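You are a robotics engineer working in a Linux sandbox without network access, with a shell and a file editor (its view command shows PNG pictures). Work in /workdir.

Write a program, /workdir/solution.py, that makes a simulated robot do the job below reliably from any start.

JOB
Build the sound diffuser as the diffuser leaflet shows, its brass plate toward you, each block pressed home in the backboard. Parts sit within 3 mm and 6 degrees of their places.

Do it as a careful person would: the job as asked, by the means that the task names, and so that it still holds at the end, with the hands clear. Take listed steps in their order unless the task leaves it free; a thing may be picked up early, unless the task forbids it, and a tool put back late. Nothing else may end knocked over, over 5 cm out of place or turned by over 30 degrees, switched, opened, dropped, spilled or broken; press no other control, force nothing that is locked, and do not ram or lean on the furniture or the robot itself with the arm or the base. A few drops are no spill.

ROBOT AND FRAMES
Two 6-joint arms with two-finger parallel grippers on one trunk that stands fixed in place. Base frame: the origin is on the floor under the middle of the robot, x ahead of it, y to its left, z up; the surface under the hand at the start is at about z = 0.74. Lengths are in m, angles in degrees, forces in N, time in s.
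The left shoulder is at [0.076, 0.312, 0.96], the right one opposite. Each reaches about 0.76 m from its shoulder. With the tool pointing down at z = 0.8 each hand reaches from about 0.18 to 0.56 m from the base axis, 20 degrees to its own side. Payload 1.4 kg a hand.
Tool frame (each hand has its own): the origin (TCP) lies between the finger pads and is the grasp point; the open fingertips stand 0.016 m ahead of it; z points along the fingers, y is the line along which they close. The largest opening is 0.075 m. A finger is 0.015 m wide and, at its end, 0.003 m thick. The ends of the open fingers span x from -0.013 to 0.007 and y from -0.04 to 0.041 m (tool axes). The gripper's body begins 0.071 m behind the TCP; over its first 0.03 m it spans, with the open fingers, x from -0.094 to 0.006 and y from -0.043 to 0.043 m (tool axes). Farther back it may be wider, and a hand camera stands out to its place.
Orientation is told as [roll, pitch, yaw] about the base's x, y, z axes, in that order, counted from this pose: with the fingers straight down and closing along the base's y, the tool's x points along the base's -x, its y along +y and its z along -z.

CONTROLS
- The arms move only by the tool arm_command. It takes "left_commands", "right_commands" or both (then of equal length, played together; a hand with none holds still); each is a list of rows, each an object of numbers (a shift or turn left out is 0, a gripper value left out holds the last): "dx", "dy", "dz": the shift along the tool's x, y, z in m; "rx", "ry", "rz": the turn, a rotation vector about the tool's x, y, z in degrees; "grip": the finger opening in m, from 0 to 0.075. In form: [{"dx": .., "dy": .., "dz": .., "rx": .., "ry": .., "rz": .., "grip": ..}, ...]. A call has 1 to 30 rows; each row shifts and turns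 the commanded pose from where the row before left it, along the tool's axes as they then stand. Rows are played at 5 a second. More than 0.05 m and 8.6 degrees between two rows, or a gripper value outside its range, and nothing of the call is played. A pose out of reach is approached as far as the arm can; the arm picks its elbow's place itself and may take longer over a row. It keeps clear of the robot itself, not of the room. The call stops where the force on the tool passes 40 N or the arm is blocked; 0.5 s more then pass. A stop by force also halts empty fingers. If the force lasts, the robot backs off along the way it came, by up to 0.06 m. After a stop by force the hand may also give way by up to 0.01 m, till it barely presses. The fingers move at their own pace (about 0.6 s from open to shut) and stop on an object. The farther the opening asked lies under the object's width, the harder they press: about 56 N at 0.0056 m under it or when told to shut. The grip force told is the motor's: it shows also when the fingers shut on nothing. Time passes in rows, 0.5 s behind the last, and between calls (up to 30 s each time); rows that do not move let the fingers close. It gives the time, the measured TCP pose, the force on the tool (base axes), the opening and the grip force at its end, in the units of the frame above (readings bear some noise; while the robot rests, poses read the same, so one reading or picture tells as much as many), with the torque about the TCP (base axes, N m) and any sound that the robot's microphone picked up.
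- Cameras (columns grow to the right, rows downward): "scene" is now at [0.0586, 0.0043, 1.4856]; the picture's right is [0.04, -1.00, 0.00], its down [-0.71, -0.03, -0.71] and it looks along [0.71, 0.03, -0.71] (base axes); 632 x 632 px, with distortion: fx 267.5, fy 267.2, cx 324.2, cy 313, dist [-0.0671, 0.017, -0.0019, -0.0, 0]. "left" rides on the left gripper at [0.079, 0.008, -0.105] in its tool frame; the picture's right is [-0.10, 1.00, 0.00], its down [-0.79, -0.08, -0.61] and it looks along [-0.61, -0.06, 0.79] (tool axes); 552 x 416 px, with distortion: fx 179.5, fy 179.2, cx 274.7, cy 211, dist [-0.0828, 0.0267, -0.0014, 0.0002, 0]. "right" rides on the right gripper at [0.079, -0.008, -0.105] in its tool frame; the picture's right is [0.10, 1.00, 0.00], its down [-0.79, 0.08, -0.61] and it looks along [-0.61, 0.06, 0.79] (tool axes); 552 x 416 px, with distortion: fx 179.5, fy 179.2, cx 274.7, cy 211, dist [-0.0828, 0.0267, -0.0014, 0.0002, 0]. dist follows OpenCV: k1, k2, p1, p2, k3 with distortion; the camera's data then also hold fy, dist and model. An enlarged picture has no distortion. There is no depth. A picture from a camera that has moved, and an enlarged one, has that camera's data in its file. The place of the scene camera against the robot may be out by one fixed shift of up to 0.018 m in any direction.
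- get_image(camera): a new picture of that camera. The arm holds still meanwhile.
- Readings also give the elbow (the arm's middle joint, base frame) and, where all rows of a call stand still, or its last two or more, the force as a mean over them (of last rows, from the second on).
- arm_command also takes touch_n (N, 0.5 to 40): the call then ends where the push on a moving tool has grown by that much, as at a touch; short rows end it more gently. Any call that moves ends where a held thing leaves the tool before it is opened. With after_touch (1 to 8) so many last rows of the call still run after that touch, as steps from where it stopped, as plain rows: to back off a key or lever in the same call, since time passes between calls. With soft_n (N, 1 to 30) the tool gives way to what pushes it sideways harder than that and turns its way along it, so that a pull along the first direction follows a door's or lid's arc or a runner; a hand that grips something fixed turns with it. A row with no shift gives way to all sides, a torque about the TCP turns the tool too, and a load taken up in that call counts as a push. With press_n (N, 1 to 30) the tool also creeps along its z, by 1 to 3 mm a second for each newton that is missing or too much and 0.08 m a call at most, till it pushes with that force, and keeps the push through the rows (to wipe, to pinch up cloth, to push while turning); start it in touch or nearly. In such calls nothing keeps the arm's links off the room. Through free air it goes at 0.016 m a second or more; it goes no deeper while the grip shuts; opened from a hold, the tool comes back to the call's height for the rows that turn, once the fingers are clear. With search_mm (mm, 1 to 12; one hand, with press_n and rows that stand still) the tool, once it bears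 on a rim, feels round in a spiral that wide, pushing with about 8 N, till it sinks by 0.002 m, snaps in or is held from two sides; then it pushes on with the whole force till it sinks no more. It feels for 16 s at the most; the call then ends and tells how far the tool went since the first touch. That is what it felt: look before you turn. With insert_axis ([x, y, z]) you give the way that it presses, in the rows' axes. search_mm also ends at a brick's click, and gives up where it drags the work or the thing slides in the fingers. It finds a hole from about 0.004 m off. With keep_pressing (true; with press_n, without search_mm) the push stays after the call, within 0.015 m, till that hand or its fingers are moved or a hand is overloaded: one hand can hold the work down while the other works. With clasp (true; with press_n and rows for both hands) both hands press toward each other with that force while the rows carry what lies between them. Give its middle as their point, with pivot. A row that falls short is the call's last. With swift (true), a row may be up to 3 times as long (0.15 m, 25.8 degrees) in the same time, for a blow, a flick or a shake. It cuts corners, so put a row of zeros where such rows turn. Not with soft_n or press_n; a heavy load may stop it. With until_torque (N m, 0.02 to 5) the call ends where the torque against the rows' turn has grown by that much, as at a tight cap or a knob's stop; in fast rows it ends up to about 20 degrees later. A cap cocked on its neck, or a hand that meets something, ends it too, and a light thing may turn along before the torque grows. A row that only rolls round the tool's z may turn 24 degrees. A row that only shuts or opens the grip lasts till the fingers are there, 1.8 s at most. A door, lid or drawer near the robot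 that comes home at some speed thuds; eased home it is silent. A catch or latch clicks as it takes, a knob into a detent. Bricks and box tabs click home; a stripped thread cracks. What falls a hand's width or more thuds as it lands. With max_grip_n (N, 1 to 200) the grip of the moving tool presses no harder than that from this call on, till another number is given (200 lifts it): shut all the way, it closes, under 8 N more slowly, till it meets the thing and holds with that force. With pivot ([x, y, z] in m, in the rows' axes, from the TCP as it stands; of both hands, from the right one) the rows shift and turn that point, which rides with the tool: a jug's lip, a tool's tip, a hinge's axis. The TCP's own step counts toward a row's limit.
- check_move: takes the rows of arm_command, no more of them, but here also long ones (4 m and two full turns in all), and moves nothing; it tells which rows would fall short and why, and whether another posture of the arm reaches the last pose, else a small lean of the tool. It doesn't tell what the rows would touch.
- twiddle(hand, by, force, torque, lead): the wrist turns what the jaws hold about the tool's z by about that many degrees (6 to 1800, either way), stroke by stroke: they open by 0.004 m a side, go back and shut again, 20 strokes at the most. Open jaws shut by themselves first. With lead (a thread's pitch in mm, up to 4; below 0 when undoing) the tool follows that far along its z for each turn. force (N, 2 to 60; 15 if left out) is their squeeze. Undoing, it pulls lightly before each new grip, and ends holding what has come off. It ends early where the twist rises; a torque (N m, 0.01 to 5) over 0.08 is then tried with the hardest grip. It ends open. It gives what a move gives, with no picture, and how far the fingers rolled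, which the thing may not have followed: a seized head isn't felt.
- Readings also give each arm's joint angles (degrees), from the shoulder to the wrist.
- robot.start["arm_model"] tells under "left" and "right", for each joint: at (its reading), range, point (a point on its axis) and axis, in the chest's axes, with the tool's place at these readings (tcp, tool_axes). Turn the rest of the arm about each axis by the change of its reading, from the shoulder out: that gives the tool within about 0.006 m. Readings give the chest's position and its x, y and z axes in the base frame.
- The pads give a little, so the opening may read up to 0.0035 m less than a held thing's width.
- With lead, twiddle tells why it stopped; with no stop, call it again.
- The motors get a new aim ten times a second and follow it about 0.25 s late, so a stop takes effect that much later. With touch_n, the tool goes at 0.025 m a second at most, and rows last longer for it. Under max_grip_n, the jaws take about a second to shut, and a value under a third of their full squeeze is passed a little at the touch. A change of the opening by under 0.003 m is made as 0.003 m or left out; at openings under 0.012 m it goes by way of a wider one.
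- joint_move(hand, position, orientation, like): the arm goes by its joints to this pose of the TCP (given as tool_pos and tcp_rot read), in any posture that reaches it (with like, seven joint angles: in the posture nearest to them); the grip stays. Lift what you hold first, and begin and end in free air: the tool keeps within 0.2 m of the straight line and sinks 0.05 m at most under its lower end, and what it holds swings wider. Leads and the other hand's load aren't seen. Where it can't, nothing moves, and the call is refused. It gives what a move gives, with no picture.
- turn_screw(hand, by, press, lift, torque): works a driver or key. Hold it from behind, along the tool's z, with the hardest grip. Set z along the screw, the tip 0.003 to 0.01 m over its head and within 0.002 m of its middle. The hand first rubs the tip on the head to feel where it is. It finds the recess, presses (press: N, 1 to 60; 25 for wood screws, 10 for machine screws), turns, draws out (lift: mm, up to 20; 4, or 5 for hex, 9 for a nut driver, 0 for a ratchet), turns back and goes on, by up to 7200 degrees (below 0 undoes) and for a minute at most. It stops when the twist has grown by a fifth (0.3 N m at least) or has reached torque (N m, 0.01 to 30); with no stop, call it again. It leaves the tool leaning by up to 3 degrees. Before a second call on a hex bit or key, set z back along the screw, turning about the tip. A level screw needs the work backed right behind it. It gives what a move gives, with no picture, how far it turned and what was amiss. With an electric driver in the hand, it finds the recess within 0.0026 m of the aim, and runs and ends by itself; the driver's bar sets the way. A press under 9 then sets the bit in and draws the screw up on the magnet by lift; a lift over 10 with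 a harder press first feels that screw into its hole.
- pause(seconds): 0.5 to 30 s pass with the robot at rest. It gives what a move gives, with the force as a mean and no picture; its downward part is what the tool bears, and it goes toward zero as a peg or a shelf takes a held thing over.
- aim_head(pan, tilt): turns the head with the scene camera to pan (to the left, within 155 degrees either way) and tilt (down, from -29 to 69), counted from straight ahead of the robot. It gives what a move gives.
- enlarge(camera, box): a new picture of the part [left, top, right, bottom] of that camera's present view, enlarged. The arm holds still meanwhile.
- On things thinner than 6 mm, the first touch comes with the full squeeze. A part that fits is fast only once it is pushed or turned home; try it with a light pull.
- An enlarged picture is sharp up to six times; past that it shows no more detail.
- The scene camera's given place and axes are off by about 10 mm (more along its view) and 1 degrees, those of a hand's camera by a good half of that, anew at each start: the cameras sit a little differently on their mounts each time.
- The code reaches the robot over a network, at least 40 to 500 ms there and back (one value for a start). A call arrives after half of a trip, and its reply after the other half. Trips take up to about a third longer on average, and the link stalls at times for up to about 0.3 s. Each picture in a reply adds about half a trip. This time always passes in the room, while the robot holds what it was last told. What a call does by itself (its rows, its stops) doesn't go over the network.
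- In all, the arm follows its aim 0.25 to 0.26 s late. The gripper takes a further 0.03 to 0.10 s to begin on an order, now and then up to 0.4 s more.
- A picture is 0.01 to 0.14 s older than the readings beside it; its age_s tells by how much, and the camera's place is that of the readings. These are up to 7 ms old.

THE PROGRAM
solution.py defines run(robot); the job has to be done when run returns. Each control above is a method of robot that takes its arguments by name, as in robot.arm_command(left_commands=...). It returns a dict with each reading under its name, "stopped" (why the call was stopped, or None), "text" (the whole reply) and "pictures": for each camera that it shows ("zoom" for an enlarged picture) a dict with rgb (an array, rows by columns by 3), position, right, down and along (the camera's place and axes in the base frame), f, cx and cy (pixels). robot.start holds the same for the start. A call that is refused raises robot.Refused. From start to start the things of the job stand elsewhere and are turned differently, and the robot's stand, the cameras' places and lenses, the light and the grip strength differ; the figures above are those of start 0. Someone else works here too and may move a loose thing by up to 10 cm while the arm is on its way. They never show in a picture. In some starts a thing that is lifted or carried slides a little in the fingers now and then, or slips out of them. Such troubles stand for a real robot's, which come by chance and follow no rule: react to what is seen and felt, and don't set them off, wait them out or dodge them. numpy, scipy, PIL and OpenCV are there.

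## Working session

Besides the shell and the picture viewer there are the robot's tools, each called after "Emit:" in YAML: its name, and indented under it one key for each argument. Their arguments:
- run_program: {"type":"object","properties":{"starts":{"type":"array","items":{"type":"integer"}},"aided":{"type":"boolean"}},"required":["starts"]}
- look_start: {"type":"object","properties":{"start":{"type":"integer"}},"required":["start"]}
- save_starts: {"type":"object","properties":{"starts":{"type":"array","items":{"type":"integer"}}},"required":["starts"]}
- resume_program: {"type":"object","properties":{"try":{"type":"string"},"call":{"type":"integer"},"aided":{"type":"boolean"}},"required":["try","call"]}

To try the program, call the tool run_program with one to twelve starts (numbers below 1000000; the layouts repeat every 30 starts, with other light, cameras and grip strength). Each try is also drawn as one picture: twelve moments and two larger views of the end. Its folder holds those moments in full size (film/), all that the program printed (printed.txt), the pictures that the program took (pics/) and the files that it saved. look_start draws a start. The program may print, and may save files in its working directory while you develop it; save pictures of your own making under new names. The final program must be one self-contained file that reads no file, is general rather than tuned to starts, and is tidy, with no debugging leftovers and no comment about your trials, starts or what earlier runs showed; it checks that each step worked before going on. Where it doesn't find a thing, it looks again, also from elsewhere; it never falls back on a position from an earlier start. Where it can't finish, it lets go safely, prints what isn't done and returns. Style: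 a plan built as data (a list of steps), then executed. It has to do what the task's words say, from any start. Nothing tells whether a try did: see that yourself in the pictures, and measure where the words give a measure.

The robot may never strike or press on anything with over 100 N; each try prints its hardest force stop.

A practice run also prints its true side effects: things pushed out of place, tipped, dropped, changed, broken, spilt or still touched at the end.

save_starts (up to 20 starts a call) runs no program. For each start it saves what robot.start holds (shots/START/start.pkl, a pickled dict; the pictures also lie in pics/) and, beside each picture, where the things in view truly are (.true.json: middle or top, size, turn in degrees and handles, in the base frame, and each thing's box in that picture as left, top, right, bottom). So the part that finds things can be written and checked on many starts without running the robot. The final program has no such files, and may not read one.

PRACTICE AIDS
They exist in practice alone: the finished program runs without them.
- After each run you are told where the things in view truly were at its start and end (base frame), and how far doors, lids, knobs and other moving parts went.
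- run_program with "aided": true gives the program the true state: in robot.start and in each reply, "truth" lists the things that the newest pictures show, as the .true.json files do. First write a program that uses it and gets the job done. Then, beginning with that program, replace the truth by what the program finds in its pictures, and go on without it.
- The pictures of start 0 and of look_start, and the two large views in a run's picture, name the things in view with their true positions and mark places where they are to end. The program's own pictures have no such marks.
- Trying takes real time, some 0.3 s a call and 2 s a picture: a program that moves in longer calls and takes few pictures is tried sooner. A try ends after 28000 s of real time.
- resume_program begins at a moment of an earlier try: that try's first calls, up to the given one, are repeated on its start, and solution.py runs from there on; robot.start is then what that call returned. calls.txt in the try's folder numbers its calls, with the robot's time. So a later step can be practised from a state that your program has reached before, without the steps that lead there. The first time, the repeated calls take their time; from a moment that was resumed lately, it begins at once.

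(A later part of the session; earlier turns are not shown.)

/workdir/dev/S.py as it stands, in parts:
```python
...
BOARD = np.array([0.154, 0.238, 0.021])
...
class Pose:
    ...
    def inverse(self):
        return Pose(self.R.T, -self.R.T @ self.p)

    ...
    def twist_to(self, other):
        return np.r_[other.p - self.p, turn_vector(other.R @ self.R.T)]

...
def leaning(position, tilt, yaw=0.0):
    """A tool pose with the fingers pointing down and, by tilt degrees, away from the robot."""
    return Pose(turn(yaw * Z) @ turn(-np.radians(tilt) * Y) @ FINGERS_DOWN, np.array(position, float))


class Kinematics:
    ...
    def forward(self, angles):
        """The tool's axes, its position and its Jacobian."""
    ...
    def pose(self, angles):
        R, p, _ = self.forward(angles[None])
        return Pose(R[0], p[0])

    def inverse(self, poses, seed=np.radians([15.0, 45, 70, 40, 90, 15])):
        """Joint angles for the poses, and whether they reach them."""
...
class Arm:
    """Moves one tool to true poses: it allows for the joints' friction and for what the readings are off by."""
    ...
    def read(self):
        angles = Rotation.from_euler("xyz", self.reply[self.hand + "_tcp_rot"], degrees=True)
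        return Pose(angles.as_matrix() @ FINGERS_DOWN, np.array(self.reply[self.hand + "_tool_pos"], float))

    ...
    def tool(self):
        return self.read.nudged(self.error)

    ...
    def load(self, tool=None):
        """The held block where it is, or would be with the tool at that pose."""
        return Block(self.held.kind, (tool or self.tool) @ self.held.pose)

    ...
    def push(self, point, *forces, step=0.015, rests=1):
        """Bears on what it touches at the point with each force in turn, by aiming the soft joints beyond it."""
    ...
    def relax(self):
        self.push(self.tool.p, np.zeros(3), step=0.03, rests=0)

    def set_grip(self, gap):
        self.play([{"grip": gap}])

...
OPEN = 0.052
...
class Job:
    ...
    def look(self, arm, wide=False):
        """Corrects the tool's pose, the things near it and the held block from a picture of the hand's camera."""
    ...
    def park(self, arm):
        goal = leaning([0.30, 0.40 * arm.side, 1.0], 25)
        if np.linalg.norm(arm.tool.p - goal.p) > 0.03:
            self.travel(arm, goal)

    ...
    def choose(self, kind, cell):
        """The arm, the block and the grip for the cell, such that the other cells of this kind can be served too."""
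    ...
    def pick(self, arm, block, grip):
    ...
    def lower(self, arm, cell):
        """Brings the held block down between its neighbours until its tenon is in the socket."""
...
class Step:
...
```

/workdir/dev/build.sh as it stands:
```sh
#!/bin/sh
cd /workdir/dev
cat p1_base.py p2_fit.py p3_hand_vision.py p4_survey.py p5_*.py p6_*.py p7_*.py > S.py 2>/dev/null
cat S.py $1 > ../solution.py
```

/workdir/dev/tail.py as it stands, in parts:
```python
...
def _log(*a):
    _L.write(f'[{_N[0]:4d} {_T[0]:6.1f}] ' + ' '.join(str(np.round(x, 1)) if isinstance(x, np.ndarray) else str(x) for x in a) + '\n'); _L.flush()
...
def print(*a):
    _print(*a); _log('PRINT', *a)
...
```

Emit:
run_program:
  starts: [0,1,2,4,5,6,7,8,9,10,11,12]
  aided: true

```text
start 0: the program ran to its end; ended at 83 s after 53 calls; force stops 0; side effects: diffuser block10 is still touched; picture: runs/016_start0/film.png
truly, at the start (base frame, m): short block middle [0.45, 0.22, 0.768], turned -93.0 degrees; tall block middle [0.61, -0.29, 0.793], turned -93.0 degrees; medium block middle [0.53, -0.215, 0.781], turned -91.0 degrees; tall block middle [0.51, 0.295, 0.793], turned -90.0 degrees; short block middle [0.45, -0.215, 0.768], turned -89.0 degrees; medium block middle [0.45, 0.145, 0.781], turned -83.0 degrees; extra tall block middle [0.53, 0.22, 0.806], turned -86.0 degrees; short block middle [0.53, 0.145, 0.768], turned -88.0 degrees; extra tall block middle [0.51, -0.365, 0.806], turned -83.0 degrees; tall block middle [0.45, -0.29, 0.793], turned -94.0 degrees; short block middle [0.61, 0.145, 0.768], turned -95.0 degrees; extra tall block middle [0.61, 0.22, 0.806], turned -88.0 degrees; medium block middle [0.61, -0.215, 0.781], turned -96.0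 degrees; tall block middle [0.53, -0.29, 0.793], turned -97.0 degrees; reel deck zero button middle [0.258, 0.625, 0.894], slid to -0.0 (shut 0.0, open 0.002); reel deck stop button middle [0.216, 0.625, 0.894], slid to -0.0 (shut 0.0, open 0.002)
truly, at the end (base frame, m): short block middle [0.447, 0.277, 0.77], turned -69.0 degrees; tall block middle [0.61, -0.29, 0.793], turned -93.0 degrees; medium block middle [0.53, -0.215, 0.781], turned -91.0 degrees; tall block middle [0.511, 0.361, 0.781], turned 90.0 degrees; short block middle [0.45, -0.215, 0.768], turned -89.0 degrees; medium block middle [0.436, 0.224, 0.78], turned -87.0 degrees; extra tall block middle [0.593, 0.288, 0.775], turned -29.0 degrees; short block middle [0.51, 0.241, 0.77], turned -111.0 degrees; extra tall block middle [0.51, -0.365, 0.806], turned -83.0 degrees; tall block middle [0.45, -0.29, 0.793], turned -94.0 degrees; short block middle [0.299, 0.39, 0.974], turned -91.0 degrees; extra tall block middle [0.61, 0.219, 0.806], turned -88.0 degrees; medium block middle [0.61, -0.215, 0.781], turned -96.0 degrees; tall block middle [0.53, -0.29, 0.793], turned -97.0 degrees; diffuser backboard middle [0.255, 0.348, 0.965], turned -91.0 degrees; reel deck zero button middle [0.258, 0.625, 0.894], slid to -0.0 (shut 0.0, open 0.002)
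truly, parts that move: reel deck zero button slides from 0 (shut) to 2 (open) mm: -0 at the start, -0 to -0 on the way, -0 at the end; reel deck stop button slides from 0 (shut) to 2 (open) mm: -0 at the start, -0 to -0 on the way, -0 at the end
Seat a short block in row 1, column 2: the left arm was stopped: stopped in row 6 (left hand): the arm was blocked; the commanded pose is now the measured one
Seat a short block in row 1, column 2: the backboard was not found with its plate toward the robot
Seat a short block in row 1, column 2: the backboard was not found with its plate toward the robot
Seat a short block in row 1, column 2: the backboard was not found with its plate toward the robot
Seat a short block in row 1, column 2: the backboard was not found with its plate toward the robot
Seat a short block in row 1, column 2: the backboard was not found with its plate toward the robot

start 1: the program ran to its end; ended at 73 s after 39 calls; force stops 0; side effects: diffuser block10 is still touched; picture: runs/016_start1/film.png
truly, at the start (base frame, m): short block middle [0.45, 0.22, 0.768], turned -93.0 degrees; tall block middle [0.61, -0.29, 0.793], turned -93.0 degrees; medium block middle [0.53, -0.215, 0.781], turned -91.0 degrees; tall block middle [0.51, 0.295, 0.793], turned -90.0 degrees; short block middle [0.45, -0.215, 0.768], turned -89.0 degrees; medium block middle [0.45, 0.145, 0.781], turned -83.0 degrees; extra tall block middle [0.53, 0.22, 0.806], turned -86.0 degrees; short block middle [0.53, 0.145, 0.768], turned -88.0 degrees; extra tall block middle [0.51, -0.365, 0.806], turned -83.0 degrees; tall block middle [0.45, -0.29, 0.793], turned -94.0 degrees; short block middle [0.61, 0.145, 0.768], turned -95.0 degrees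; extra tall block middle [0.61, 0.22, 0.806], turned -88.0 degrees; medium block middle [0.61, -0.215, 0.781], turned -96.0 degrees; tall block middle [0.53, -0.29, 0.793], turned -97.0 degrees; diffuser backboard middle [0.52, -0.035, 0.761], turned -90.0 degrees; diffuser tray middle [0.56, -0.035, 0.751], turned -90.0 degrees
truly, at the end (base frame, m): short block middle [0.449, 0.264, 0.77], turned -52.0 degrees; tall block middle [0.61, -0.29, 0.793], turned -93.0 degrees; medium block middle [0.53, -0.215, 0.781], turned -91.0 degrees; tall block middle [0.512, 0.362, 0.78], turned 90.0 degrees; short block middle [0.45, -0.215, 0.768], turned -89.0 degrees; medium block middle [0.442, 0.211, 0.78], turned -88.0 degrees; extra tall block middle [0.56, 0.288, 0.77], turned 4.0 degrees; short block middle [0.541, 0.176, 0.77], turned -131.0 degrees; extra tall block middle [0.51, -0.365, 0.806], turned -83.0 degrees; tall block middle [0.45, -0.29, 0.793], turned -94.0 degrees; short block middle [0.323, 0.41, 0.979], turned -90.0 degrees; extra tall block middle [0.61, 0.22, 0.806], turned -88.0 degrees; medium block middle [0.61, -0.215, 0.781], turned -96.0 degrees; tall block middle [0.53, -0.29, 0.793], turned -97.0 degrees; diffuser backboard middle [0.278, 0.368, 0.967], turned -90.0 degrees; reel deck stop button middle [0.216, 0.625, 0.894], slid to -0.0 (shut 0.0, open 0.002)
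truly, parts that move: reel deck zero button slides from 0 (shut) to 2 (open) mm: -0 at the start, -0 to -0 on the way, -0 at the end; reel deck stop button slides from 0 (shut) to 2 (open) mm: -0 at the start, -0 to -0 on the way, -0 at the end
Seat a short block in row 1, column 2: the left arm was stopped: stopped in row 6 (left hand): the arm was blocked; the commanded pose is now the measured one
Seat a short block in row 1, column 2: the backboard was not found with its plate toward the robot
Seat a short block in row 1, column 2: the backboard was not found with its plate toward the robot
Seat a short block in row 1, column 2: the backboard was not found with its plate toward the robot
Seat a short block in row 1, column 2: the backboard was not found with its plate toward the robot
Seat a short block in row 1, column 2: the backboard was not found with its plate toward the robot

start 2: the program ran to its end; ended at 76 s after 40 calls; force stops 0; side effects: diffuser block10 is still touched; picture: runs/016_start2/film.png
truly, at the start (base frame, m): short block middle [0.45, 0.22, 0.768], turned -93.0 degrees; tall block middle [0.61, -0.29, 0.793], turned -93.0 degrees; medium block middle [0.53, -0.215, 0.781], turned -91.0 degrees; tall block middle [0.51, 0.295, 0.793], turned -90.0 degrees; short block middle [0.45, -0.215, 0.768], turned -89.0 degrees; medium block middle [0.45, 0.145, 0.781], turned -83.0 degrees; extra tall block middle [0.53, 0.22, 0.806], turned -86.0 degrees; short block middle [0.53, 0.145, 0.768], turned -88.0 degrees; extra tall block middle [0.51, -0.365, 0.806], turned -83.0 degrees; tall block middle [0.45, -0.29, 0.793], turned -94.0 degrees; short block middle [0.61, 0.145, 0.768], turned -95.0 degrees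; extra tall block middle [0.61, 0.22, 0.806], turned -88.0 degrees; medium block middle [0.61, -0.215, 0.781], turned -96.0 degrees; tall block middle [0.53, -0.29, 0.793], turned -97.0 degrees; diffuser backboard middle [0.52, -0.035, 0.761], turned -90.0 degrees; diffuser tray middle [0.56, -0.035, 0.751], turned -90.0 degrees
truly, at the end (base frame, m): short block middle [0.449, 0.271, 0.77], turned -68.0 degrees; tall block middle [0.61, -0.29, 0.793], turned -93.0 degrees; medium block middle [0.53, -0.215, 0.781], turned -91.0 degrees; tall block middle [0.509, 0.362, 0.78], turned 90.0 degrees; short block middle [0.45, -0.215, 0.768], turned -89.0 degrees; medium block middle [0.438, 0.219, 0.78], turned -88.0 degrees; extra tall block middle [0.544, 0.291, 0.776], turned -103.0 degrees; short block middle [0.497, 0.206, 0.768], turned -113.0 degrees; extra tall block middle [0.51, -0.365, 0.806], turned -83.0 degrees; tall block middle [0.45, -0.29, 0.793], turned -94.0 degrees; short block middle [0.284, 0.391, 0.979], turned -91.0 degrees; extra tall block middle [0.61, 0.22, 0.806], turned -88.0 degrees; medium block middle [0.61, -0.215, 0.781], turned -96.0 degrees; tall block middle [0.53, -0.29, 0.793], turned -97.0 degrees; diffuser backboard middle [0.239, 0.35, 0.969], turned -91.0 degrees; reel deck zero button middle [0.258, 0.625, 0.894], slid to -0.0 (shut 0.0, open 0.002)
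truly, parts that move: reel deck zero button slides from 0 (shut) to 2 (open) mm: -0 at the start, -0 to -0 on the way, -0 at the end; reel deck stop button slides from 0 (shut) to 2 (open) mm: -0 at the start, -0 to -0 on the way, -0 at the end
Seat a short block in row 1, column 2: the left arm was stopped: stopped in row 6 (left hand): the arm was blocked; the commanded pose is now the measured one
Seat a short block in row 1, column 2: the backboard was not found with its plate toward the robot
Seat a short block in row 1, column 2: the backboard was not found with its plate toward the robot
Seat a short block in row 1, column 2: the backboard was not found with its plate toward the robot
Seat a short block in row 1, column 2: the backboard was not found with its plate toward the robot
Seat a short block in row 1, column 2: the backboard was not found with its plate toward the robot

start 4: the program ran to its end; ended at 181 s after 100 calls; force stops 0; side effects: diffuser block10 is still touched; picture: runs/016_start4/film.png
truly, at the start (base frame, m): short block middle [0.45, 0.22, 0.768], turned -93.0 degrees; tall block middle [0.61, -0.29, 0.793], turned -93.0 degrees; medium block middle [0.53, -0.215, 0.781], turned -91.0 degrees; tall block middle [0.51, 0.295, 0.793], turned -90.0 degrees; short block middle [0.45, -0.215, 0.768], turned -89.0 degrees; medium block middle [0.45, 0.145, 0.781], turned -83.0 degrees; extra tall block middle [0.53, 0.22, 0.806], turned -86.0 degrees; short block middle [0.53, 0.145, 0.768], turned -88.0 degrees; extra tall block middle [0.51, -0.365, 0.806], turned -83.0 degrees; tall block middle [0.45, -0.29, 0.793], turned -94.0 degrees; short block middle [0.61, 0.145, 0.768], turned -95.0 degrees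; extra tall block middle [0.61, 0.22, 0.806], turned -88.0 degrees; medium block middle [0.61, -0.215, 0.781], turned -96.0 degrees; tall block middle [0.53, -0.29, 0.793], turned -97.0 degrees; reel deck zero button middle [0.258, 0.625, 0.894], slid to -0.0 (shut 0.0, open 0.002); reel deck stop button middle [0.216, 0.625, 0.894], slid to -0.0 (shut 0.0, open 0.002)
truly, at the end (base frame, m): short block middle [0.45, 0.259, 0.77], turned -95.0 degrees; tall block middle [0.61, -0.29, 0.793], turned -93.0 degrees; medium block middle [0.53, -0.215, 0.781], turned -91.0 degrees; tall block middle [0.51, 0.295, 0.794], turned -90.0 degrees; short block middle [0.45, -0.215, 0.768], turned -89.0 degrees; medium block middle [0.447, 0.209, 0.77], turned -98.0 degrees; extra tall block middle [0.529, 0.243, 0.807], turned -90.0 degrees; short block middle [0.522, 0.18, 0.768], turned -93.0 degrees; extra tall block middle [0.51, -0.365, 0.806], turned -83.0 degrees; tall block middle [0.45, -0.29, 0.793], turned -94.0 degrees; short block middle [0.302, 0.373, 0.981], turned -92.0 degrees; extra tall block middle [0.61, 0.22, 0.806], turned -88.0 degrees; medium block middle [0.61, -0.215, 0.781], turned -96.0 degrees; tall block middle [0.53, -0.29, 0.793], turned -97.0 degrees; diffuser backboard middle [0.256, 0.332, 0.975], turned -92.0 degrees; reel deck zero button middle [0.258, 0.625, 0.894], slid to -0.0 (shut 0.0, open 0.002)
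truly, parts that move: reel deck zero button slides from 0 (shut) to 2 (open) mm: -0 at the start, -0 to -0 on the way, -0 at the end; reel deck stop button slides from 0 (shut) to 2 (open) mm: -0 at the start, -0 to -0 on the way, -0 at the end
Seat a short block in row 1, column 2: the left arm was stopped: stopped in row 7 (left hand): the arm was blocked; the commanded pose is now the measured one
Seat a short block in row 1, column 2: the short block did not go into its socket
Seat a short block in row 1, column 2: the left arm was stopped: stopped in row 7 (left hand): the arm was blocked; the commanded pose is now the measured one
Seat a short block in row 1, column 2: the backboard was not found with its plate toward the robot
Seat a short block in row 1, column 2: the backboard was not found with its plate toward the robot
Seat a short block in row 1, column 2: the backboard was not found with its plate toward the robot

start 5: the program ran to its end; ended at 88 s after 44 calls; force stops 0; side effects: diffuser block10 is still touched; picture: runs/016_start5/film.png
truly, at the start (base frame, m): short block middle [0.45, 0.22, 0.768], turned -93.0 degrees; tall block middle [0.61, -0.29, 0.793], turned -93.0 degrees; medium block middle [0.53, -0.215, 0.781], turned -91.0 degrees; tall block middle [0.51, 0.295, 0.793], turned -90.0 degrees; short block middle [0.45, -0.215, 0.768], turned -89.0 degrees; medium block middle [0.45, 0.145, 0.781], turned -83.0 degrees; extra tall block middle [0.53, 0.22, 0.806], turned -86.0 degrees; short block middle [0.53, 0.145, 0.768], turned -88.0 degrees; extra tall block middle [0.51, -0.365, 0.806], turned -83.0 degrees; tall block middle [0.45, -0.29, 0.793], turned -94.0 degrees; short block middle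 [0.61, 0.145, 0.768], turned -95.0 degrees; extra tall block middle [0.61, 0.22, 0.806], turned -88.0 degrees; medium block middle [0.61, -0.215, 0.781], turned -96.0 degrees; tall block middle [0.53, -0.29, 0.793], turned -97.0 degrees; diffuser backboard middle [0.52, -0.035, 0.761], turned -90.0 degrees; diffuser tray middle [0.56, -0.035, 0.751], turned -90.0 degrees
truly, at the end (base frame, m): short block middle [0.447, 0.27, 0.77], turned -55.0 degrees; tall block middle [0.61, -0.29, 0.793], turned -93.0 degrees; medium block middle [0.53, -0.215, 0.781], turned -91.0 degrees; tall block middle [0.51, 0.295, 0.793], turned -90.0 degrees; short block middle [0.45, -0.215, 0.768], turned -89.0 degrees; medium block middle [0.439, 0.217, 0.78], turned -87.0 degrees; extra tall block middle [0.528, 0.244, 0.806], turned -112.0 degrees; short block middle [0.505, 0.21, 0.768], turned -112.0 degrees; extra tall block middle [0.51, -0.365, 0.806], turned -83.0 degrees; tall block middle [0.45, -0.29, 0.793], turned -94.0 degrees; short block middle [0.277, 0.402, 0.971], turned -90.0 degrees; extra tall block middle [0.61, 0.22, 0.806], turned -89.0 degrees; medium block middle [0.61, -0.215, 0.781], turned -96.0 degrees; tall block middle [0.53, -0.29, 0.793], turned -97.0 degrees; diffuser backboard middle [0.232, 0.359, 0.965], turned -90.0 degrees; reel deck zero button middle [0.258, 0.625, 0.894], slid to -0.0 (shut 0.0, open 0.002)
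truly, parts that move: reel deck zero button slides from 0 (shut) to 2 (open) mm: -0 at the start, -0 to -0 on the way, -0 at the end; reel deck stop button slides from 0 (shut) to 2 (open) mm: -0 at the start, -0 to -0 on the way, -0 at the end
Seat a short block in row 1, column 2: the left arm was stopped: stopped in row 6 (left hand): the arm was blocked; the commanded pose is now the measured one
Seat a short block in row 1, column 2: the backboard was not found with its plate toward the robot
Seat a short block in row 1, column 2: the backboard was not found with its plate toward the robot
Seat a short block in row 1, column 2: the backboard was not found with its plate toward the robot
Seat a short block in row 1, column 2: the backboard was not found with its plate toward the robot
Seat a short block in row 1, column 2: the backboard was not found with its plate toward the robot

start 6: the program ran to its end; ended at 83 s after 46 calls; force stops 0; side effects: diffuser block10 is still touched; picture: runs/016_start6/film.png
truly, at the start (base frame, m): short block middle [0.45, 0.22, 0.768], turned -93.0 degrees; tall block middle [0.61, -0.29, 0.793], turned -93.0 degrees; medium block middle [0.53, -0.215, 0.781], turned -91.0 degrees; tall block middle [0.51, 0.295, 0.793], turned -90.0 degrees; short block middle [0.45, -0.215, 0.768], turned -89.0 degrees; medium block middle [0.45, 0.145, 0.781], turned -83.0 degrees; extra tall block middle [0.53, 0.22, 0.806], turned -86.0 degrees; short block middle [0.53, 0.145, 0.768], turned -88.0 degrees; extra tall block middle [0.51, -0.365, 0.806], turned -83.0 degrees; tall block middle [0.45, -0.29, 0.793], turned -94.0 degrees; short block middle [0.61, 0.145, 0.768], turned -95.0 degrees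; extra tall block middle [0.61, 0.22, 0.806], turned -88.0 degrees; medium block middle [0.61, -0.215, 0.781], turned -96.0 degrees; tall block middle [0.53, -0.29, 0.793], turned -97.0 degrees; reel deck zero button middle [0.258, 0.625, 0.894], slid to -0.0 (shut 0.0, open 0.002); reel deck stop button middle [0.216, 0.625, 0.894], slid to -0.0 (shut 0.0, open 0.002)
truly, at the end (base frame, m): short block middle [0.45, 0.271, 0.77], turned -100.0 degrees; tall block middle [0.61, -0.29, 0.793], turned -93.0 degrees; medium block middle [0.53, -0.215, 0.781], turned -91.0 degrees; tall block middle [0.512, 0.361, 0.78], turned 90.0 degrees; short block middle [0.45, -0.215, 0.768], turned -89.0 degrees; medium block middle [0.365, 0.25, 0.76], turned -155.0 degrees; extra tall block middle [0.551, 0.306, 0.777], turned -90.0 degrees; short block middle [0.495, 0.211, 0.768], turned -114.0 degrees; extra tall block middle [0.51, -0.365, 0.806], turned -83.0 degrees; tall block middle [0.45, -0.29, 0.793], turned -94.0 degrees; short block middle [0.285, 0.379, 0.972], turned -90.0 degrees; extra tall block middle [0.61, 0.22, 0.806], turned -88.0 degrees; medium block middle [0.61, -0.215, 0.781], turned -96.0 degrees; tall block middle [0.53, -0.29, 0.793], turned -97.0 degrees; diffuser backboard middle [0.241, 0.336, 0.964], turned -90.0 degrees; reel deck zero button middle [0.258, 0.625, 0.894], slid to -0.0 (shut 0.0, open 0.002)
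truly, parts that move: reel deck zero button slides from 0 (shut) to 2 (open) mm: -0 at the start, -0 to -0 on the way, -0 at the end; reel deck stop button slides from 0 (shut) to 2 (open) mm: -0 at the start, -0 to -0 on the way, -0 at the end
Seat a short block in row 1, column 2: the left arm was stopped: stopped in row 6 (left hand): the arm was blocked; the commanded pose is now the measured one
Seat a short block in row 1, column 2: the backboard was not found with its plate toward the robot
Seat a short block in row 1, column 2: the backboard was not found with its plate toward the robot
Seat a short block in row 1, column 2: the backboard was not found with its plate toward the robot
Seat a short block in row 1, column 2: the backboard was not found with its plate toward the robot
Seat a short block in row 1, column 2: the backboard was not found with its plate toward the robot

start 7: the program ran to its end; ended at 98 s after 49 calls; force stops 0; side effects: diffuser block10 is still touched; picture: runs/016_start7/film.png
truly, at the start (base frame, m): short block middle [0.45, 0.22, 0.768], turned -93.0 degrees; tall block middle [0.61, -0.29, 0.793], turned -93.0 degrees; medium block middle [0.53, -0.215, 0.781], turned -91.0 degrees; tall block middle [0.51, 0.295, 0.793], turned -90.0 degrees; short block middle [0.45, -0.215, 0.768], turned -89.0 degrees; medium block middle [0.45, 0.145, 0.781], turned -83.0 degrees; extra tall block middle [0.53, 0.22, 0.806], turned -86.0 degrees; short block middle [0.53, 0.145, 0.768], turned -88.0 degrees; extra tall block middle [0.51, -0.365, 0.806], turned -83.0 degrees; tall block middle [0.45, -0.29, 0.793], turned -94.0 degrees; short block middle [0.61, 0.145, 0.768], turned -95.0 degrees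; extra tall block middle [0.61, 0.22, 0.806], turned -88.0 degrees; medium block middle [0.61, -0.215, 0.781], turned -96.0 degrees; tall block middle [0.53, -0.29, 0.793], turned -97.0 degrees; reel deck zero button middle [0.258, 0.625, 0.894], slid to -0.0 (shut 0.0, open 0.002); reel deck stop button middle [0.216, 0.625, 0.894], slid to -0.0 (shut 0.0, open 0.002)
truly, at the end (base frame, m): short block middle [0.448, 0.263, 0.77], turned -73.0 degrees; tall block middle [0.61, -0.29, 0.793], turned -93.0 degrees; medium block middle [0.53, -0.215, 0.781], turned -91.0 degrees; tall block middle [0.511, 0.363, 0.779], turned 90.0 degrees; short block middle [0.45, -0.215, 0.768], turned -89.0 degrees; medium block middle [0.437, 0.211, 0.78], turned -95.0 degrees; extra tall block middle [0.565, 0.285, 0.77], turned 2.0 degrees; short block middle [0.502, 0.203, 0.768], turned -108.0 degrees; extra tall block middle [0.51, -0.365, 0.806], turned -83.0 degrees; tall block middle [0.45, -0.29, 0.793], turned -94.0 degrees; short block middle [0.273, 0.428, 0.974], turned -90.0 degrees; extra tall block middle [0.61, 0.22, 0.806], turned -88.0 degrees; medium block middle [0.61, -0.215, 0.781], turned -96.0 degrees; tall block middle [0.53, -0.29, 0.793], turned -97.0 degrees; diffuser backboard middle [0.228, 0.386, 0.966], turned -90.0 degrees; reel deck zero button middle [0.258, 0.625, 0.894], slid to -0.0 (shut 0.0, open 0.002)
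truly, parts that move: reel deck zero button slides from 0 (shut) to 2 (open) mm: -0 at the start, -0 to -0 on the way, -0 at the end; reel deck stop button slides from 0 (shut) to 2 (open) mm: -0 at the start, -0 to -0 on the way, -0 at the end
Seat a short block in row 1, column 2: the left arm was stopped: stopped in row 6 (left hand): the arm was blocked; the commanded pose is now the measured one
Seat a short block in row 1, column 2: the backboard was not found with its plate toward the robot
Seat a short block in row 1, column 2: the backboard was not found with its plate toward the robot
Seat a short block in row 1, column 2: the backboard was not found with its plate toward the robot
Seat a short block in row 1, column 2: the backboard was not found with its plate toward the robot
Seat a short block in row 1, column 2: the backboard was not found with its plate toward the robot

start 8: the program ran to its end; ended at 66 s after 39 calls; force stops 0; side effects: diffuser block10 is still touched; picture: runs/016_start8/film.png
truly, at the start (base frame, m): short block middle [0.45, 0.22, 0.768], turned -93.0 degrees; tall block middle [0.61, -0.29, 0.793], turned -93.0 degrees; medium block middle [0.53, -0.215, 0.781], turned -91.0 degrees; tall block middle [0.51, 0.295, 0.793], turned -90.0 degrees; short block middle [0.45, -0.215, 0.768], turned -89.0 degrees; medium block middle [0.45, 0.145, 0.781], turned -83.0 degrees; extra tall block middle [0.53, 0.22, 0.806], turned -86.0 degrees; short block middle [0.53, 0.145, 0.768], turned -88.0 degrees; extra tall block middle [0.51, -0.365, 0.806], turned -83.0 degrees; tall block middle [0.45, -0.29, 0.793], turned -94.0 degrees; short block middle [0.61, 0.145, 0.768], turned -95.0 degrees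; extra tall block middle [0.61, 0.22, 0.806], turned -88.0 degrees; medium block middle [0.61, -0.215, 0.781], turned -96.0 degrees; tall block middle [0.53, -0.29, 0.793], turned -97.0 degrees; reel deck zero button middle [0.258, 0.625, 0.894], slid to -0.0 (shut 0.0, open 0.002); reel deck stop button middle [0.216, 0.625, 0.894], slid to -0.0 (shut 0.0, open 0.002)
truly, at the end (base frame, m): short block middle [0.446, 0.281, 0.77], turned -34.0 degrees; tall block middle [0.61, -0.29, 0.793], turned -93.0 degrees; medium block middle [0.53, -0.215, 0.781], turned -91.0 degrees; tall block middle [0.51, 0.295, 0.793], turned -90.0 degrees; short block middle [0.45, -0.215, 0.768], turned -89.0 degrees; medium block middle [0.437, 0.226, 0.779], turned -89.0 degrees; extra tall block middle [0.529, 0.246, 0.806], turned -118.0 degrees; short block middle [0.505, 0.214, 0.768], turned -118.0 degrees; extra tall block middle [0.51, -0.365, 0.806], turned -83.0 degrees; tall block middle [0.45, -0.29, 0.793], turned -94.0 degrees; short block middle [0.293, 0.394, 0.97], turned -91.0 degrees; extra tall block middle [0.61, 0.22, 0.806], turned -88.0 degrees; medium block middle [0.61, -0.215, 0.781], turned -96.0 degrees; tall block middle [0.53, -0.29, 0.793], turned -97.0 degrees; diffuser backboard middle [0.248, 0.352, 0.963], turned -91.0 degrees; reel deck zero button middle [0.258, 0.625, 0.894], slid to -0.0 (shut 0.0, open 0.002)
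truly, parts that move: reel deck zero button slides from 0 (shut) to 2 (open) mm: -0 at the start, -0 to -0 on the way, -0 at the end; reel deck stop button slides from 0 (shut) to 2 (open) mm: -0 at the start, -0 to -0 on the way, -0 at the end
Seat a short block in row 1, column 2: the left arm was stopped: stopped in row 6 (left hand): the arm was blocked; the commanded pose is now the measured one
Seat a short block in row 1, column 2: the backboard was not found with its plate toward the robot
Seat a short block in row 1, column 2: the backboard was not found with its plate toward the robot
Seat a short block in row 1, column 2: the backboard was not found with its plate toward the robot
Seat a short block in row 1, column 2: the backboard was not found with its plate toward the robot
Seat a short block in row 1, column 2: the backboard was not found with its plate toward the robot

start 9: the program ran to its end; ended at 83 s after 40 calls; force stops 0; side effects: diffuser block10 is still touched; picture: runs/016_start9/film.png
truly, at the start (base frame, m): short block middle [0.45, 0.22, 0.768], turned -93.0 degrees; tall block middle [0.61, -0.29, 0.793], turned -93.0 degrees; medium block middle [0.53, -0.215, 0.781], turned -91.0 degrees; tall block middle [0.51, 0.295, 0.793], turned -90.0 degrees; short block middle [0.45, -0.215, 0.768], turned -89.0 degrees; medium block middle [0.45, 0.145, 0.781], turned -83.0 degrees; extra tall block middle [0.53, 0.22, 0.806], turned -86.0 degrees; short block middle [0.53, 0.145, 0.768], turned -88.0 degrees; extra tall block middle [0.51, -0.365, 0.806], turned -83.0 degrees; tall block middle [0.45, -0.29, 0.793], turned -94.0 degrees; short block middle [0.61, 0.145, 0.768], turned -95.0 degrees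; extra tall block middle [0.61, 0.22, 0.806], turned -88.0 degrees; medium block middle [0.61, -0.215, 0.781], turned -96.0 degrees; tall block middle [0.53, -0.29, 0.793], turned -97.0 degrees; reel deck zero button middle [0.258, 0.625, 0.894], slid to -0.0 (shut 0.0, open 0.002); reel deck stop button middle [0.216, 0.625, 0.894], slid to -0.0 (shut 0.0, open 0.002)
truly, at the end (base frame, m): short block middle [0.449, 0.275, 0.77], turned -77.0 degrees; tall block middle [0.61, -0.29, 0.793], turned -93.0 degrees; medium block middle [0.53, -0.215, 0.781], turned -91.0 degrees; tall block middle [0.51, 0.295, 0.793], turned -90.0 degrees; short block middle [0.45, -0.215, 0.768], turned -89.0 degrees; medium block middle [0.436, 0.222, 0.781], turned -89.0 degrees; extra tall block middle [0.528, 0.242, 0.806], turned -110.0 degrees; short block middle [0.502, 0.209, 0.768], turned -110.0 degrees; extra tall block middle [0.51, -0.365, 0.806], turned -83.0 degrees; tall block middle [0.45, -0.29, 0.793], turned -94.0 degrees; short block middle [0.288, 0.395, 0.978], turned -91.0 degrees; extra tall block middle [0.61, 0.22, 0.806], turned -88.0 degrees; medium block middle [0.61, -0.215, 0.781], turned -96.0 degrees; tall block middle [0.53, -0.29, 0.793], turned -97.0 degrees; diffuser backboard middle [0.243, 0.353, 0.969], turned -91.0 degrees; reel deck zero button middle [0.258, 0.625, 0.894], slid to -0.0 (shut 0.0, open 0.002)
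truly, parts that move: reel deck zero button slides from 0 (shut) to 2 (open) mm: -0 at the start, -0 to -0 on the way, -0 at the end; reel deck stop button slides from 0 (shut) to 2 (open) mm: -0 at the start, -0 to -0 on the way, -0 at the end
Seat a short block in row 1, column 2: the left arm was stopped: stopped in row 6 (left hand): the arm was blocked; the commanded pose is now the measured one
Seat a short block in row 1, column 2: the backboard was not found with its plate toward the robot
Seat a short block in row 1, column 2: the backboard was not found with its plate toward the robot
Seat a short block in row 1, column 2: the backboard was not found with its plate toward the robot
Seat a short block in row 1, column 2: the backboard was not found with its plate toward the robot
Seat a short block in row 1, column 2: the backboard was not found with its plate toward the robot

start 10: the program ran to its end; ended at 73 s after 41 calls; force stops 0; side effects: diffuser block10 is still touched; picture: runs/016_start10/film.png
truly, at the start (base frame, m): short block middle [0.45, 0.22, 0.768], turned -93.0 degrees; tall block middle [0.61, -0.29, 0.793], turned -93.0 degrees; medium block middle [0.53, -0.215, 0.781], turned -91.0 degrees; tall block middle [0.51, 0.295, 0.793], turned -90.0 degrees; short block middle [0.45, -0.215, 0.768], turned -89.0 degrees; medium block middle [0.45, 0.145, 0.781], turned -83.0 degrees; extra tall block middle [0.53, 0.22, 0.806], turned -86.0 degrees; short block middle [0.53, 0.145, 0.768], turned -88.0 degrees; extra tall block middle [0.51, -0.365, 0.806], turned -83.0 degrees; tall block middle [0.45, -0.29, 0.793], turned -94.0 degrees; short block middle [0.61, 0.145, 0.768], turned -95.0 degrees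; extra tall block middle [0.61, 0.22, 0.806], turned -88.0 degrees; medium block middle [0.61, -0.215, 0.781], turned -96.0 degrees; tall block middle [0.53, -0.29, 0.793], turned -97.0 degrees; reel deck zero button middle [0.258, 0.625, 0.894], slid to -0.0 (shut 0.0, open 0.002); reel deck stop button middle [0.216, 0.625, 0.894], slid to -0.0 (shut 0.0, open 0.002)
truly, at the end (base frame, m): short block middle [0.449, 0.263, 0.77], turned -53.0 degrees; tall block middle [0.61, -0.29, 0.793], turned -93.0 degrees; medium block middle [0.53, -0.215, 0.781], turned -91.0 degrees; tall block middle [0.513, 0.363, 0.779], turned 90.0 degrees; short block middle [0.45, -0.215, 0.768], turned -89.0 degrees; medium block middle [0.445, 0.211, 0.78], turned -87.0 degrees; extra tall block middle [0.58, 0.294, 0.776], turned -6.0 degrees; short block middle [0.506, 0.214, 0.768], turned -111.0 degrees; extra tall block middle [0.51, -0.365, 0.806], turned -83.0 degrees; tall block middle [0.45, -0.29, 0.793], turned -94.0 degrees; short block middle [0.304, 0.414, 0.981], turned -91.0 degrees; extra tall block middle [0.61, 0.22, 0.806], turned -88.0 degrees; medium block middle [0.61, -0.215, 0.781], turned -96.0 degrees; tall block middle [0.53, -0.29, 0.793], turned -97.0 degrees; diffuser backboard middle [0.258, 0.374, 0.972], turned -91.0 degrees; reel deck zero button middle [0.258, 0.625, 0.894], slid to -0.0 (shut 0.0, open 0.002)
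truly, parts that move: reel deck zero button slides from 0 (shut) to 2 (open) mm: -0 at the start, -0 to -0 on the way, -0 at the end; reel deck stop button slides from 0 (shut) to 2 (open) mm: -0 at the start, -0 to -0 on the way, -0 at the end
Seat a short block in row 1, column 2: the left arm was stopped: stopped in row 6 (left hand): the arm was blocked; the commanded pose is now the measured one
Seat a short block in row 1, column 2: the backboard was not found with its plate toward the robot
Seat a short block in row 1, column 2: the backboard was not found with its plate toward the robot
Seat a short block in row 1, column 2: the backboard was not found with its plate toward the robot
Seat a short block in row 1, column 2: the backboard was not found with its plate toward the robot
Seat a short block in row 1, column 2: the backboard was not found with its plate toward the robot

start 11: the program ran to its end; ended at 70 s after 40 calls; force stops 0; side effects: diffuser block10 is still touched; picture: runs/016_start11/film.png
truly, at the start (base frame, m): short block middle [0.45, 0.22, 0.768], turned -93.0 degrees; tall block middle [0.61, -0.29, 0.793], turned -93.0 degrees; medium block middle [0.53, -0.215, 0.781], turned -91.0 degrees; tall block middle [0.51, 0.295, 0.793], turned -90.0 degrees; short block middle [0.45, -0.215, 0.768], turned -89.0 degrees; medium block middle [0.45, 0.145, 0.781], turned -83.0 degrees; extra tall block middle [0.53, 0.22, 0.806], turned -86.0 degrees; short block middle [0.53, 0.145, 0.768], turned -88.0 degrees; extra tall block middle [0.51, -0.365, 0.806], turned -83.0 degrees; tall block middle [0.45, -0.29, 0.793], turned -94.0 degrees; short block middle [0.61, 0.145, 0.768], turned -95.0 degrees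; extra tall block middle [0.61, 0.22, 0.806], turned -88.0 degrees; medium block middle [0.61, -0.215, 0.781], turned -96.0 degrees; tall block middle [0.53, -0.29, 0.793], turned -97.0 degrees; reel deck zero button middle [0.258, 0.625, 0.894], slid to -0.0 (shut 0.0, open 0.002); reel deck stop button middle [0.216, 0.625, 0.894], slid to -0.0 (shut 0.0, open 0.002)
truly, at the end (base frame, m): short block middle [0.446, 0.278, 0.77], turned -65.0 degrees; tall block middle [0.61, -0.29, 0.793], turned -93.0 degrees; medium block middle [0.53, -0.215, 0.781], turned -91.0 degrees; tall block middle [0.51, 0.295, 0.793], turned -90.0 degrees; short block middle [0.45, -0.215, 0.768], turned -89.0 degrees; medium block middle [0.434, 0.226, 0.781], turned -90.0 degrees; extra tall block middle [0.529, 0.246, 0.806], turned -111.0 degrees; short block middle [0.504, 0.213, 0.768], turned -111.0 degrees; extra tall block middle [0.51, -0.365, 0.806], turned -83.0 degrees; tall block middle [0.45, -0.29, 0.793], turned -94.0 degrees; short block middle [0.285, 0.399, 0.978], turned -90.0 degrees; extra tall block middle [0.61, 0.22, 0.806], turned -88.0 degrees; medium block middle [0.61, -0.215, 0.781], turned -96.0 degrees; tall block middle [0.53, -0.29, 0.793], turned -97.0 degrees; diffuser backboard middle [0.24, 0.358, 0.968], turned -91.0 degrees; reel deck zero button middle [0.258, 0.625, 0.894], slid to -0.0 (shut 0.0, open 0.002)
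truly, parts that move: reel deck zero button slides from 0 (shut) to 2 (open) mm: -0 at the start, -0 to -0 on the way, -0 at the end; reel deck stop button slides from 0 (shut) to 2 (open) mm: -0 at the start, -0 to -0 on the way, -0 at the end
Seat a short block in row 1, column 2: the left arm was stopped: stopped in row 6 (left hand): the arm was blocked; the commanded pose is now the measured one
Seat a short block in row 1, column 2: the backboard was not found with its plate toward the robot
Seat a short block in row 1, column 2: the backboard was not found with its plate toward the robot
Seat a short block in row 1, column 2: the backboard was not found with its plate toward the robot
Seat a short block in row 1, column 2: the backboard was not found with its plate toward the robot
Seat a short block in row 1, column 2: the backboard was not found with its plate toward the robot

start 12: the program ran to its end; ended at 78 s after 42 calls; force stops 0; side effects: diffuser block10 is still touched; picture: runs/016_start12/film.png
truly, at the start (base frame, m): short block middle [0.45, 0.22, 0.768], turned -93.0 degrees; tall block middle [0.61, -0.29, 0.793], turned -93.0 degrees; medium block middle [0.53, -0.215, 0.781], turned -91.0 degrees; tall block middle [0.51, 0.295, 0.793], turned -90.0 degrees; short block middle [0.45, -0.215, 0.768], turned -89.0 degrees; medium block middle [0.45, 0.145, 0.781], turned -83.0 degrees; extra tall block middle [0.53, 0.22, 0.806], turned -86.0 degrees; short block middle [0.53, 0.145, 0.768], turned -88.0 degrees; extra tall block middle [0.51, -0.365, 0.806], turned -83.0 degrees; tall block middle [0.45, -0.29, 0.793], turned -94.0 degrees; short block middle [0.61, 0.145, 0.768], turned -95.0 degrees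; extra tall block middle [0.61, 0.22, 0.806], turned -88.0 degrees; medium block middle [0.61, -0.215, 0.781], turned -96.0 degrees; tall block middle [0.53, -0.29, 0.793], turned -97.0 degrees; reel deck zero button middle [0.258, 0.625, 0.894], slid to -0.0 (shut 0.0, open 0.002); reel deck stop button middle [0.216, 0.625, 0.894], slid to -0.0 (shut 0.0, open 0.002)
truly, at the end (base frame, m): short block middle [0.453, 0.26, 0.77], turned -86.0 degrees; tall block middle [0.61, -0.29, 0.793], turned -93.0 degrees; medium block middle [0.53, -0.215, 0.781], turned -91.0 degrees; tall block middle [0.507, 0.363, 0.78], turned 90.0 degrees; short block middle [0.45, -0.215, 0.768], turned -89.0 degrees; medium block middle [0.446, 0.207, 0.77], turned -103.0 degrees; extra tall block middle [0.577, 0.294, 0.776], turned -11.0 degrees; short block middle [0.513, 0.186, 0.768], turned -94.0 degrees; extra tall block middle [0.51, -0.365, 0.806], turned -83.0 degrees; tall block middle [0.45, -0.29, 0.793], turned -94.0 degrees; short block middle [0.276, 0.414, 0.988], turned -91.0 degrees; extra tall block middle [0.61, 0.22, 0.806], turned -88.0 degrees; medium block middle [0.61, -0.215, 0.781], turned -96.0 degrees; tall block middle [0.53, -0.29, 0.793], turned -97.0 degrees; diffuser backboard middle [0.231, 0.373, 0.975], turned -91.0 degrees; reel deck zero button middle [0.258, 0.625, 0.894], slid to -0.0 (shut 0.0, open 0.002)
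truly, parts that move: reel deck zero button slides from 0 (shut) to 2 (open) mm: -0 at the start, -0 to -0 on the way, -0 at the end; reel deck stop button slides from 0 (shut) to 2 (open) mm: -0 at the start, -0 to -0 on the way, -0 at the end
Seat a short block in row 1, column 2: the left arm was stopped: stopped in row 6 (left hand): the arm was blocked; the commanded pose is now the measured one
Seat a short block in row 1, column 2: the backboard was not found with its plate toward the robot
Seat a short block in row 1, column 2: the backboard was not found with its plate toward the robot
Seat a short block in row 1, column 2: the backboard was not found with its plate toward the robot
Seat a short block in row 1, column 2: the backboard was not found with its plate toward the robot
Seat a short block in row 1, column 2: the backboard was not found with its plate toward the robot
```

```bash
cd /workdir/runs
for s in 0 1 4 8; do grep -A4 "\] press" 016_start$s/log.txt | grep -v "move\|grip\|PRINT" | sed 's/tcp-in-block//; s/held//; s/(left hand).*//' | cut -c15-150; done
cd ../dev; python - <<'EOF'
import pickle,numpy as np,S
s=pickle.load(open('../shots/8/start.pkl','rb'))
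class R: start=s
for hand,p,t in (('left',[.557,.007,.795],35),('left',[.557,.049,.845],35),('right',[.557,-.077,.82],30),('right',[.473,-.119,.795],25),('left',[.557,-.035,.87],50)):
    A=S.Arm(R,hand); P=S.leaning(p,t); q=A.kinematics.inverse([P])[0][0]; J=A.kinematics.forward(q[None])[2][0]
    for F in (10,18,20):
        b=J.T@np.r_[0,0,-F,0,0,0]/S.STIFFNESS; lead=A.lag.mean(0)*np.tanh(b/np.radians(.3))+(A.lag[0]-A.lag[1])/2
        tw=P.twist_to(A.kinematics.pose(q+b+lead)); print(hand,t,F,np.degrees(b+lead).round(1),(tw[:3]*1e3).round(),round(np.linalg.norm(tw[:3])*1e3),round(np.degrees(np.linalg.norm(tw[3:])),1))
EOF
```

```text
press
  push 1 [ -0.  -0. -10.] F [-0.  -0.5 11.9] T [-0.3 -0.2 -0.1]  off [-2.2 -0.5 -1.2] rot [-0.2  0.9 -0.2]  [-2.5  0.1 25.1]
   !! arm_command ['heard: snap'] stopped in row 6 
regroup
press
  push 1 [ -0.  -0. -10.] F [ 0.6 -0.3  9.5] T [-0.1  0.2 -0.5]  off [-4.  -0.3 -0.9] rot [ 0.1  0.5 -0.2]  [-4.   0.4 23.8]
   !! arm_command ['heard: snap'] stopped in row 6 
regroup
press
  push 1 [ -0.  -0. -10.] F [ 1.7 -0.9  9. ] T [-0.2 -0.7  0.5]  off [-4.2 -1.6 -4.9] rot [-0.3  0.7 -0.1]  [-6.2 -0.  25.3]
   !! arm_command [] stopped in row 7 
regroup

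press
  push 1 [ -0.  -0. -10.] F [ 0.3 -1.3 14. ] T [ 0.2 -0.1  0.4]  off [-2.1 -2.2 -5.7] rot [ 0.2  0.8 -0.5]  [-6.7 -0.2 25.3]
   !! arm_command ['heard: snap'] stopped in row 7 
regroup
press
  push 1 [ -0.  -0. -10.] F [ 0.4 -0.3  9.6] T [-0.4 -0.4  0. ]  off [-3.6  0.2 -6. ] rot [-0.2  0.4 -0.2]  [-6.9  0.2 24.6]
   !! arm_command ['heard: snap'] stopped in row 6 
regroup
left 35 10 [ 0.   5.3  3.   5.7 -2.1  0. ] [-52.  27. -71.] 92 14.2
left 35 18 [ 0.   8.5  4.9  9.6 -3.4  0. ] [ -90.   48. -107.] 147 23.3
left 35 20 [ 0.   9.3  5.4 10.6 -3.8  0. ] [ -99.   53. -114.] 161 25.6
left 35 10 [ 0.   5.1  3.1  5.9 -1.9  0. ] [-50.  22. -69.] 88 14.2
left 35 18 [ 0.   8.2  5.  10.  -3.1  0. ] [ -86.   39. -103.] 140 23.4
left 35 20 [ 0.   9.   5.5 11.  -3.4  0. ] [ -95.   43. -111.] 152 25.7
right 30 10 [ 0.   5.1  3.   5.  -1.5 -0. ] [-49. -19. -63.] 82 13.1
right 30 18 [ 0.   8.1  4.8  8.4 -2.3 -0. ] [-84. -34. -95.] 131 21.3
right 30 20 [ 0.   8.8  5.2  9.2 -2.5 -0. ] [ -93.  -37. -102.] 142 23.4
right 25 10 [ 0.   4.4  2.6  3.9 -1.2 -0. ] [-46. -18. -45.] 66 11.0
right 25 18 [ 0.   6.9  4.2  6.5 -1.7 -0. ] [-75. -30. -65.] 104 17.6
right 25 20 [ 0.   7.5  4.5  7.1 -1.9 -0. ] [-82. -33. -70.] 113 19.3
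left 50 10 [ 0.   5.4  3.4  7.9 -3.2  0. ] [-49.  30. -88.] 105 17.0
left 50 18 [ 0.   8.7  5.5 13.7 -5.4  0. ] [ -89.   56. -133.] 169 28.4
left 50 20 [ 0.   9.5  6.  15.1 -5.9  0. ] [-100.   63. -142.] 185 31.2
```

```bash
cd /workdir/dev; sed -n '/\] lower/,/regroup/p' ../runs/016_start4/log.txt | head -24 | grep -v load | sed 's/tcp-in-block//; s/held//; s/gap 0.0...//; s/low ..//; s/ to \[[^]]*\]//; s/(left hand).*//' | cut -c15-150
cat > e9.py <<'EOF'

def assembly(job):
    kind, cell = 'short', (0, 1)
    def exp():
        arm, block, grip = job.choose(kind, cell)
        job.pick(arm, block, grip); job.lower(arm, cell)
        out = arm.tool.p - [0.076, 0.312, 0]; out[2] = 0; out /= np.linalg.norm(out)
        for share in (0.0, 0.15, 0.3, -0.15):
            for F in range(10, 38, 2):
                arm.snapped = False; q = arm.angles; stop = ''
                try: arm.push(arm.load().pose.p, F * (share * out - Z), step=0.02, rests=2); aim = arm.aim
                except Trouble as t: stop = str(t)[25:50]
                tw = arm.read.twist_to(aim); dq = arm.kinematics.inverse([aim], q)[0][0] - arm.angles
                _log('EXP', share, F, round(np.linalg.norm(tw[:3]) * 1e3), round(np.degrees(np.linalg.norm(tw[3:])), 1), np.degrees(dq), arm.force, arm.snapped, stop)
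                if stop: break
            arm.relax(); job.look(arm); _log('EXP board', [t['centre'] for t in _TRUTH[0] if 'board' in t['name']])
        arm.set_grip(OPEN); arm.held = None
        job.park(arm)
    return [Step('exp', exp)]
EOF
cat tail.py e9.py > /tmp/t.py; ./build.sh /tmp/t.py
```

```text
lower
  move left 1 miss [ 0.7 -1.1 -6. ] F [-0.1  0.6 -1.6]   off [49.9 94.8 47.3] rot [ 0.1 -0.2 -4.8]  [-4.5 -0.8 23.7]
  move left 2 miss [-2.9 -1.2 -2.3] F [-2.2  3.3  0.1]   off [-3.1 -1.2 29.7] rot [-0.   0.5 -0.5]  [-4.5 -0.8 23.7]
  look left 0.3s sup 0.95 n 260 err [  2.1  20.  -19.2] [ 5.2  5.3 -1.3]   off [ 3.   5.2 27.1] rot [ 2.  -1.2 -0.2]  [-6.3 -0.1 25.3]
  move left 1 miss [1.4 2.  0.1] F [ 1.  -0.6  0.8]   off [ 0.1  2.1 17.1] rot [0.3 0.  0.3]  [-6.3 -0.1 25.3]
  look left 0.3s sup 0.96 n 263 err [  0.1  18.5 -19. ] [ 5.3  5.3 -1.5]   off [-2.5  0.7 17.5] rot [0.5 0.8 0. ]  [-6.  -0.1 25. ]
  move left 1 miss [ 0.3 -0.6  1.9] F [0.4 0.1 0.3]   off [-1.  -0.6  5.9] rot [-0.1 -0.1  0.2]  [-6.  -0.1 25. ]
  look left 0.3s sup 0.96 n 258 err [  1.1  18.9 -19.3] [ 5.3  5.3 -1.5]   off [ 0.3 -0.3  5.4] rot [-0.2 -0.4  0.3]  [-6.2 -0.  25.3]
press
  push 1 [ -0.  -0. -10.] F [ 1.7 -0.9  9. ] T [-0.2 -0.7  0.5]  off [-4.2 -1.6 -4.9] rot [-0.3  0.7 -0.1]  [-6.2 -0.  25.3]
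   !! arm_command [] stopped in row 7 
PRINT Seat a short block in row 1, column 2: the left arm was stopped: stopped in row 7 
regroup
lower
  move left 5 miss [ -3.8  -0.5 -12.8] F [-3.   3.2 -0.7]   off [-4.5 -0.4 19. ] rot [ 0.2  1.6 -0.5]  [-6.2 -0.  25.3]
  look left 0.4s sup 0.95 n 266 err [  1.8  20.3 -19. ] [ 5.2  5.3 -1.4]   off [-4.5  0.6 19.4] rot [ 0.3  2.1 -0.6]  [-5.9 -0.  25. ]
  move left 1 miss [0.2 0.7 1.7] F [-0.8  0.1 -1.4]   off [-4.4  1.5 27.7] rot [ 0.7  2.4 -0.4]  [-5.9 -0.  25. ]
  move left 1 miss [-1.6 -0.1 -2.5] F [ 1.6 -2.  -1. ]   off [-3.4 -0.3 14.4] rot [-0.4  1.1  0.1]  [-5.9 -0.  25. ]
  look left 0.3s sup 0.95 n 262 err [  1.3  20.9 -21.5] [ 5.3  5.5 -1.3]   off [-4.   0.3 12. ] rot [-0.2  1.4  0. ]  [-5.8  0.1 24.9]
```

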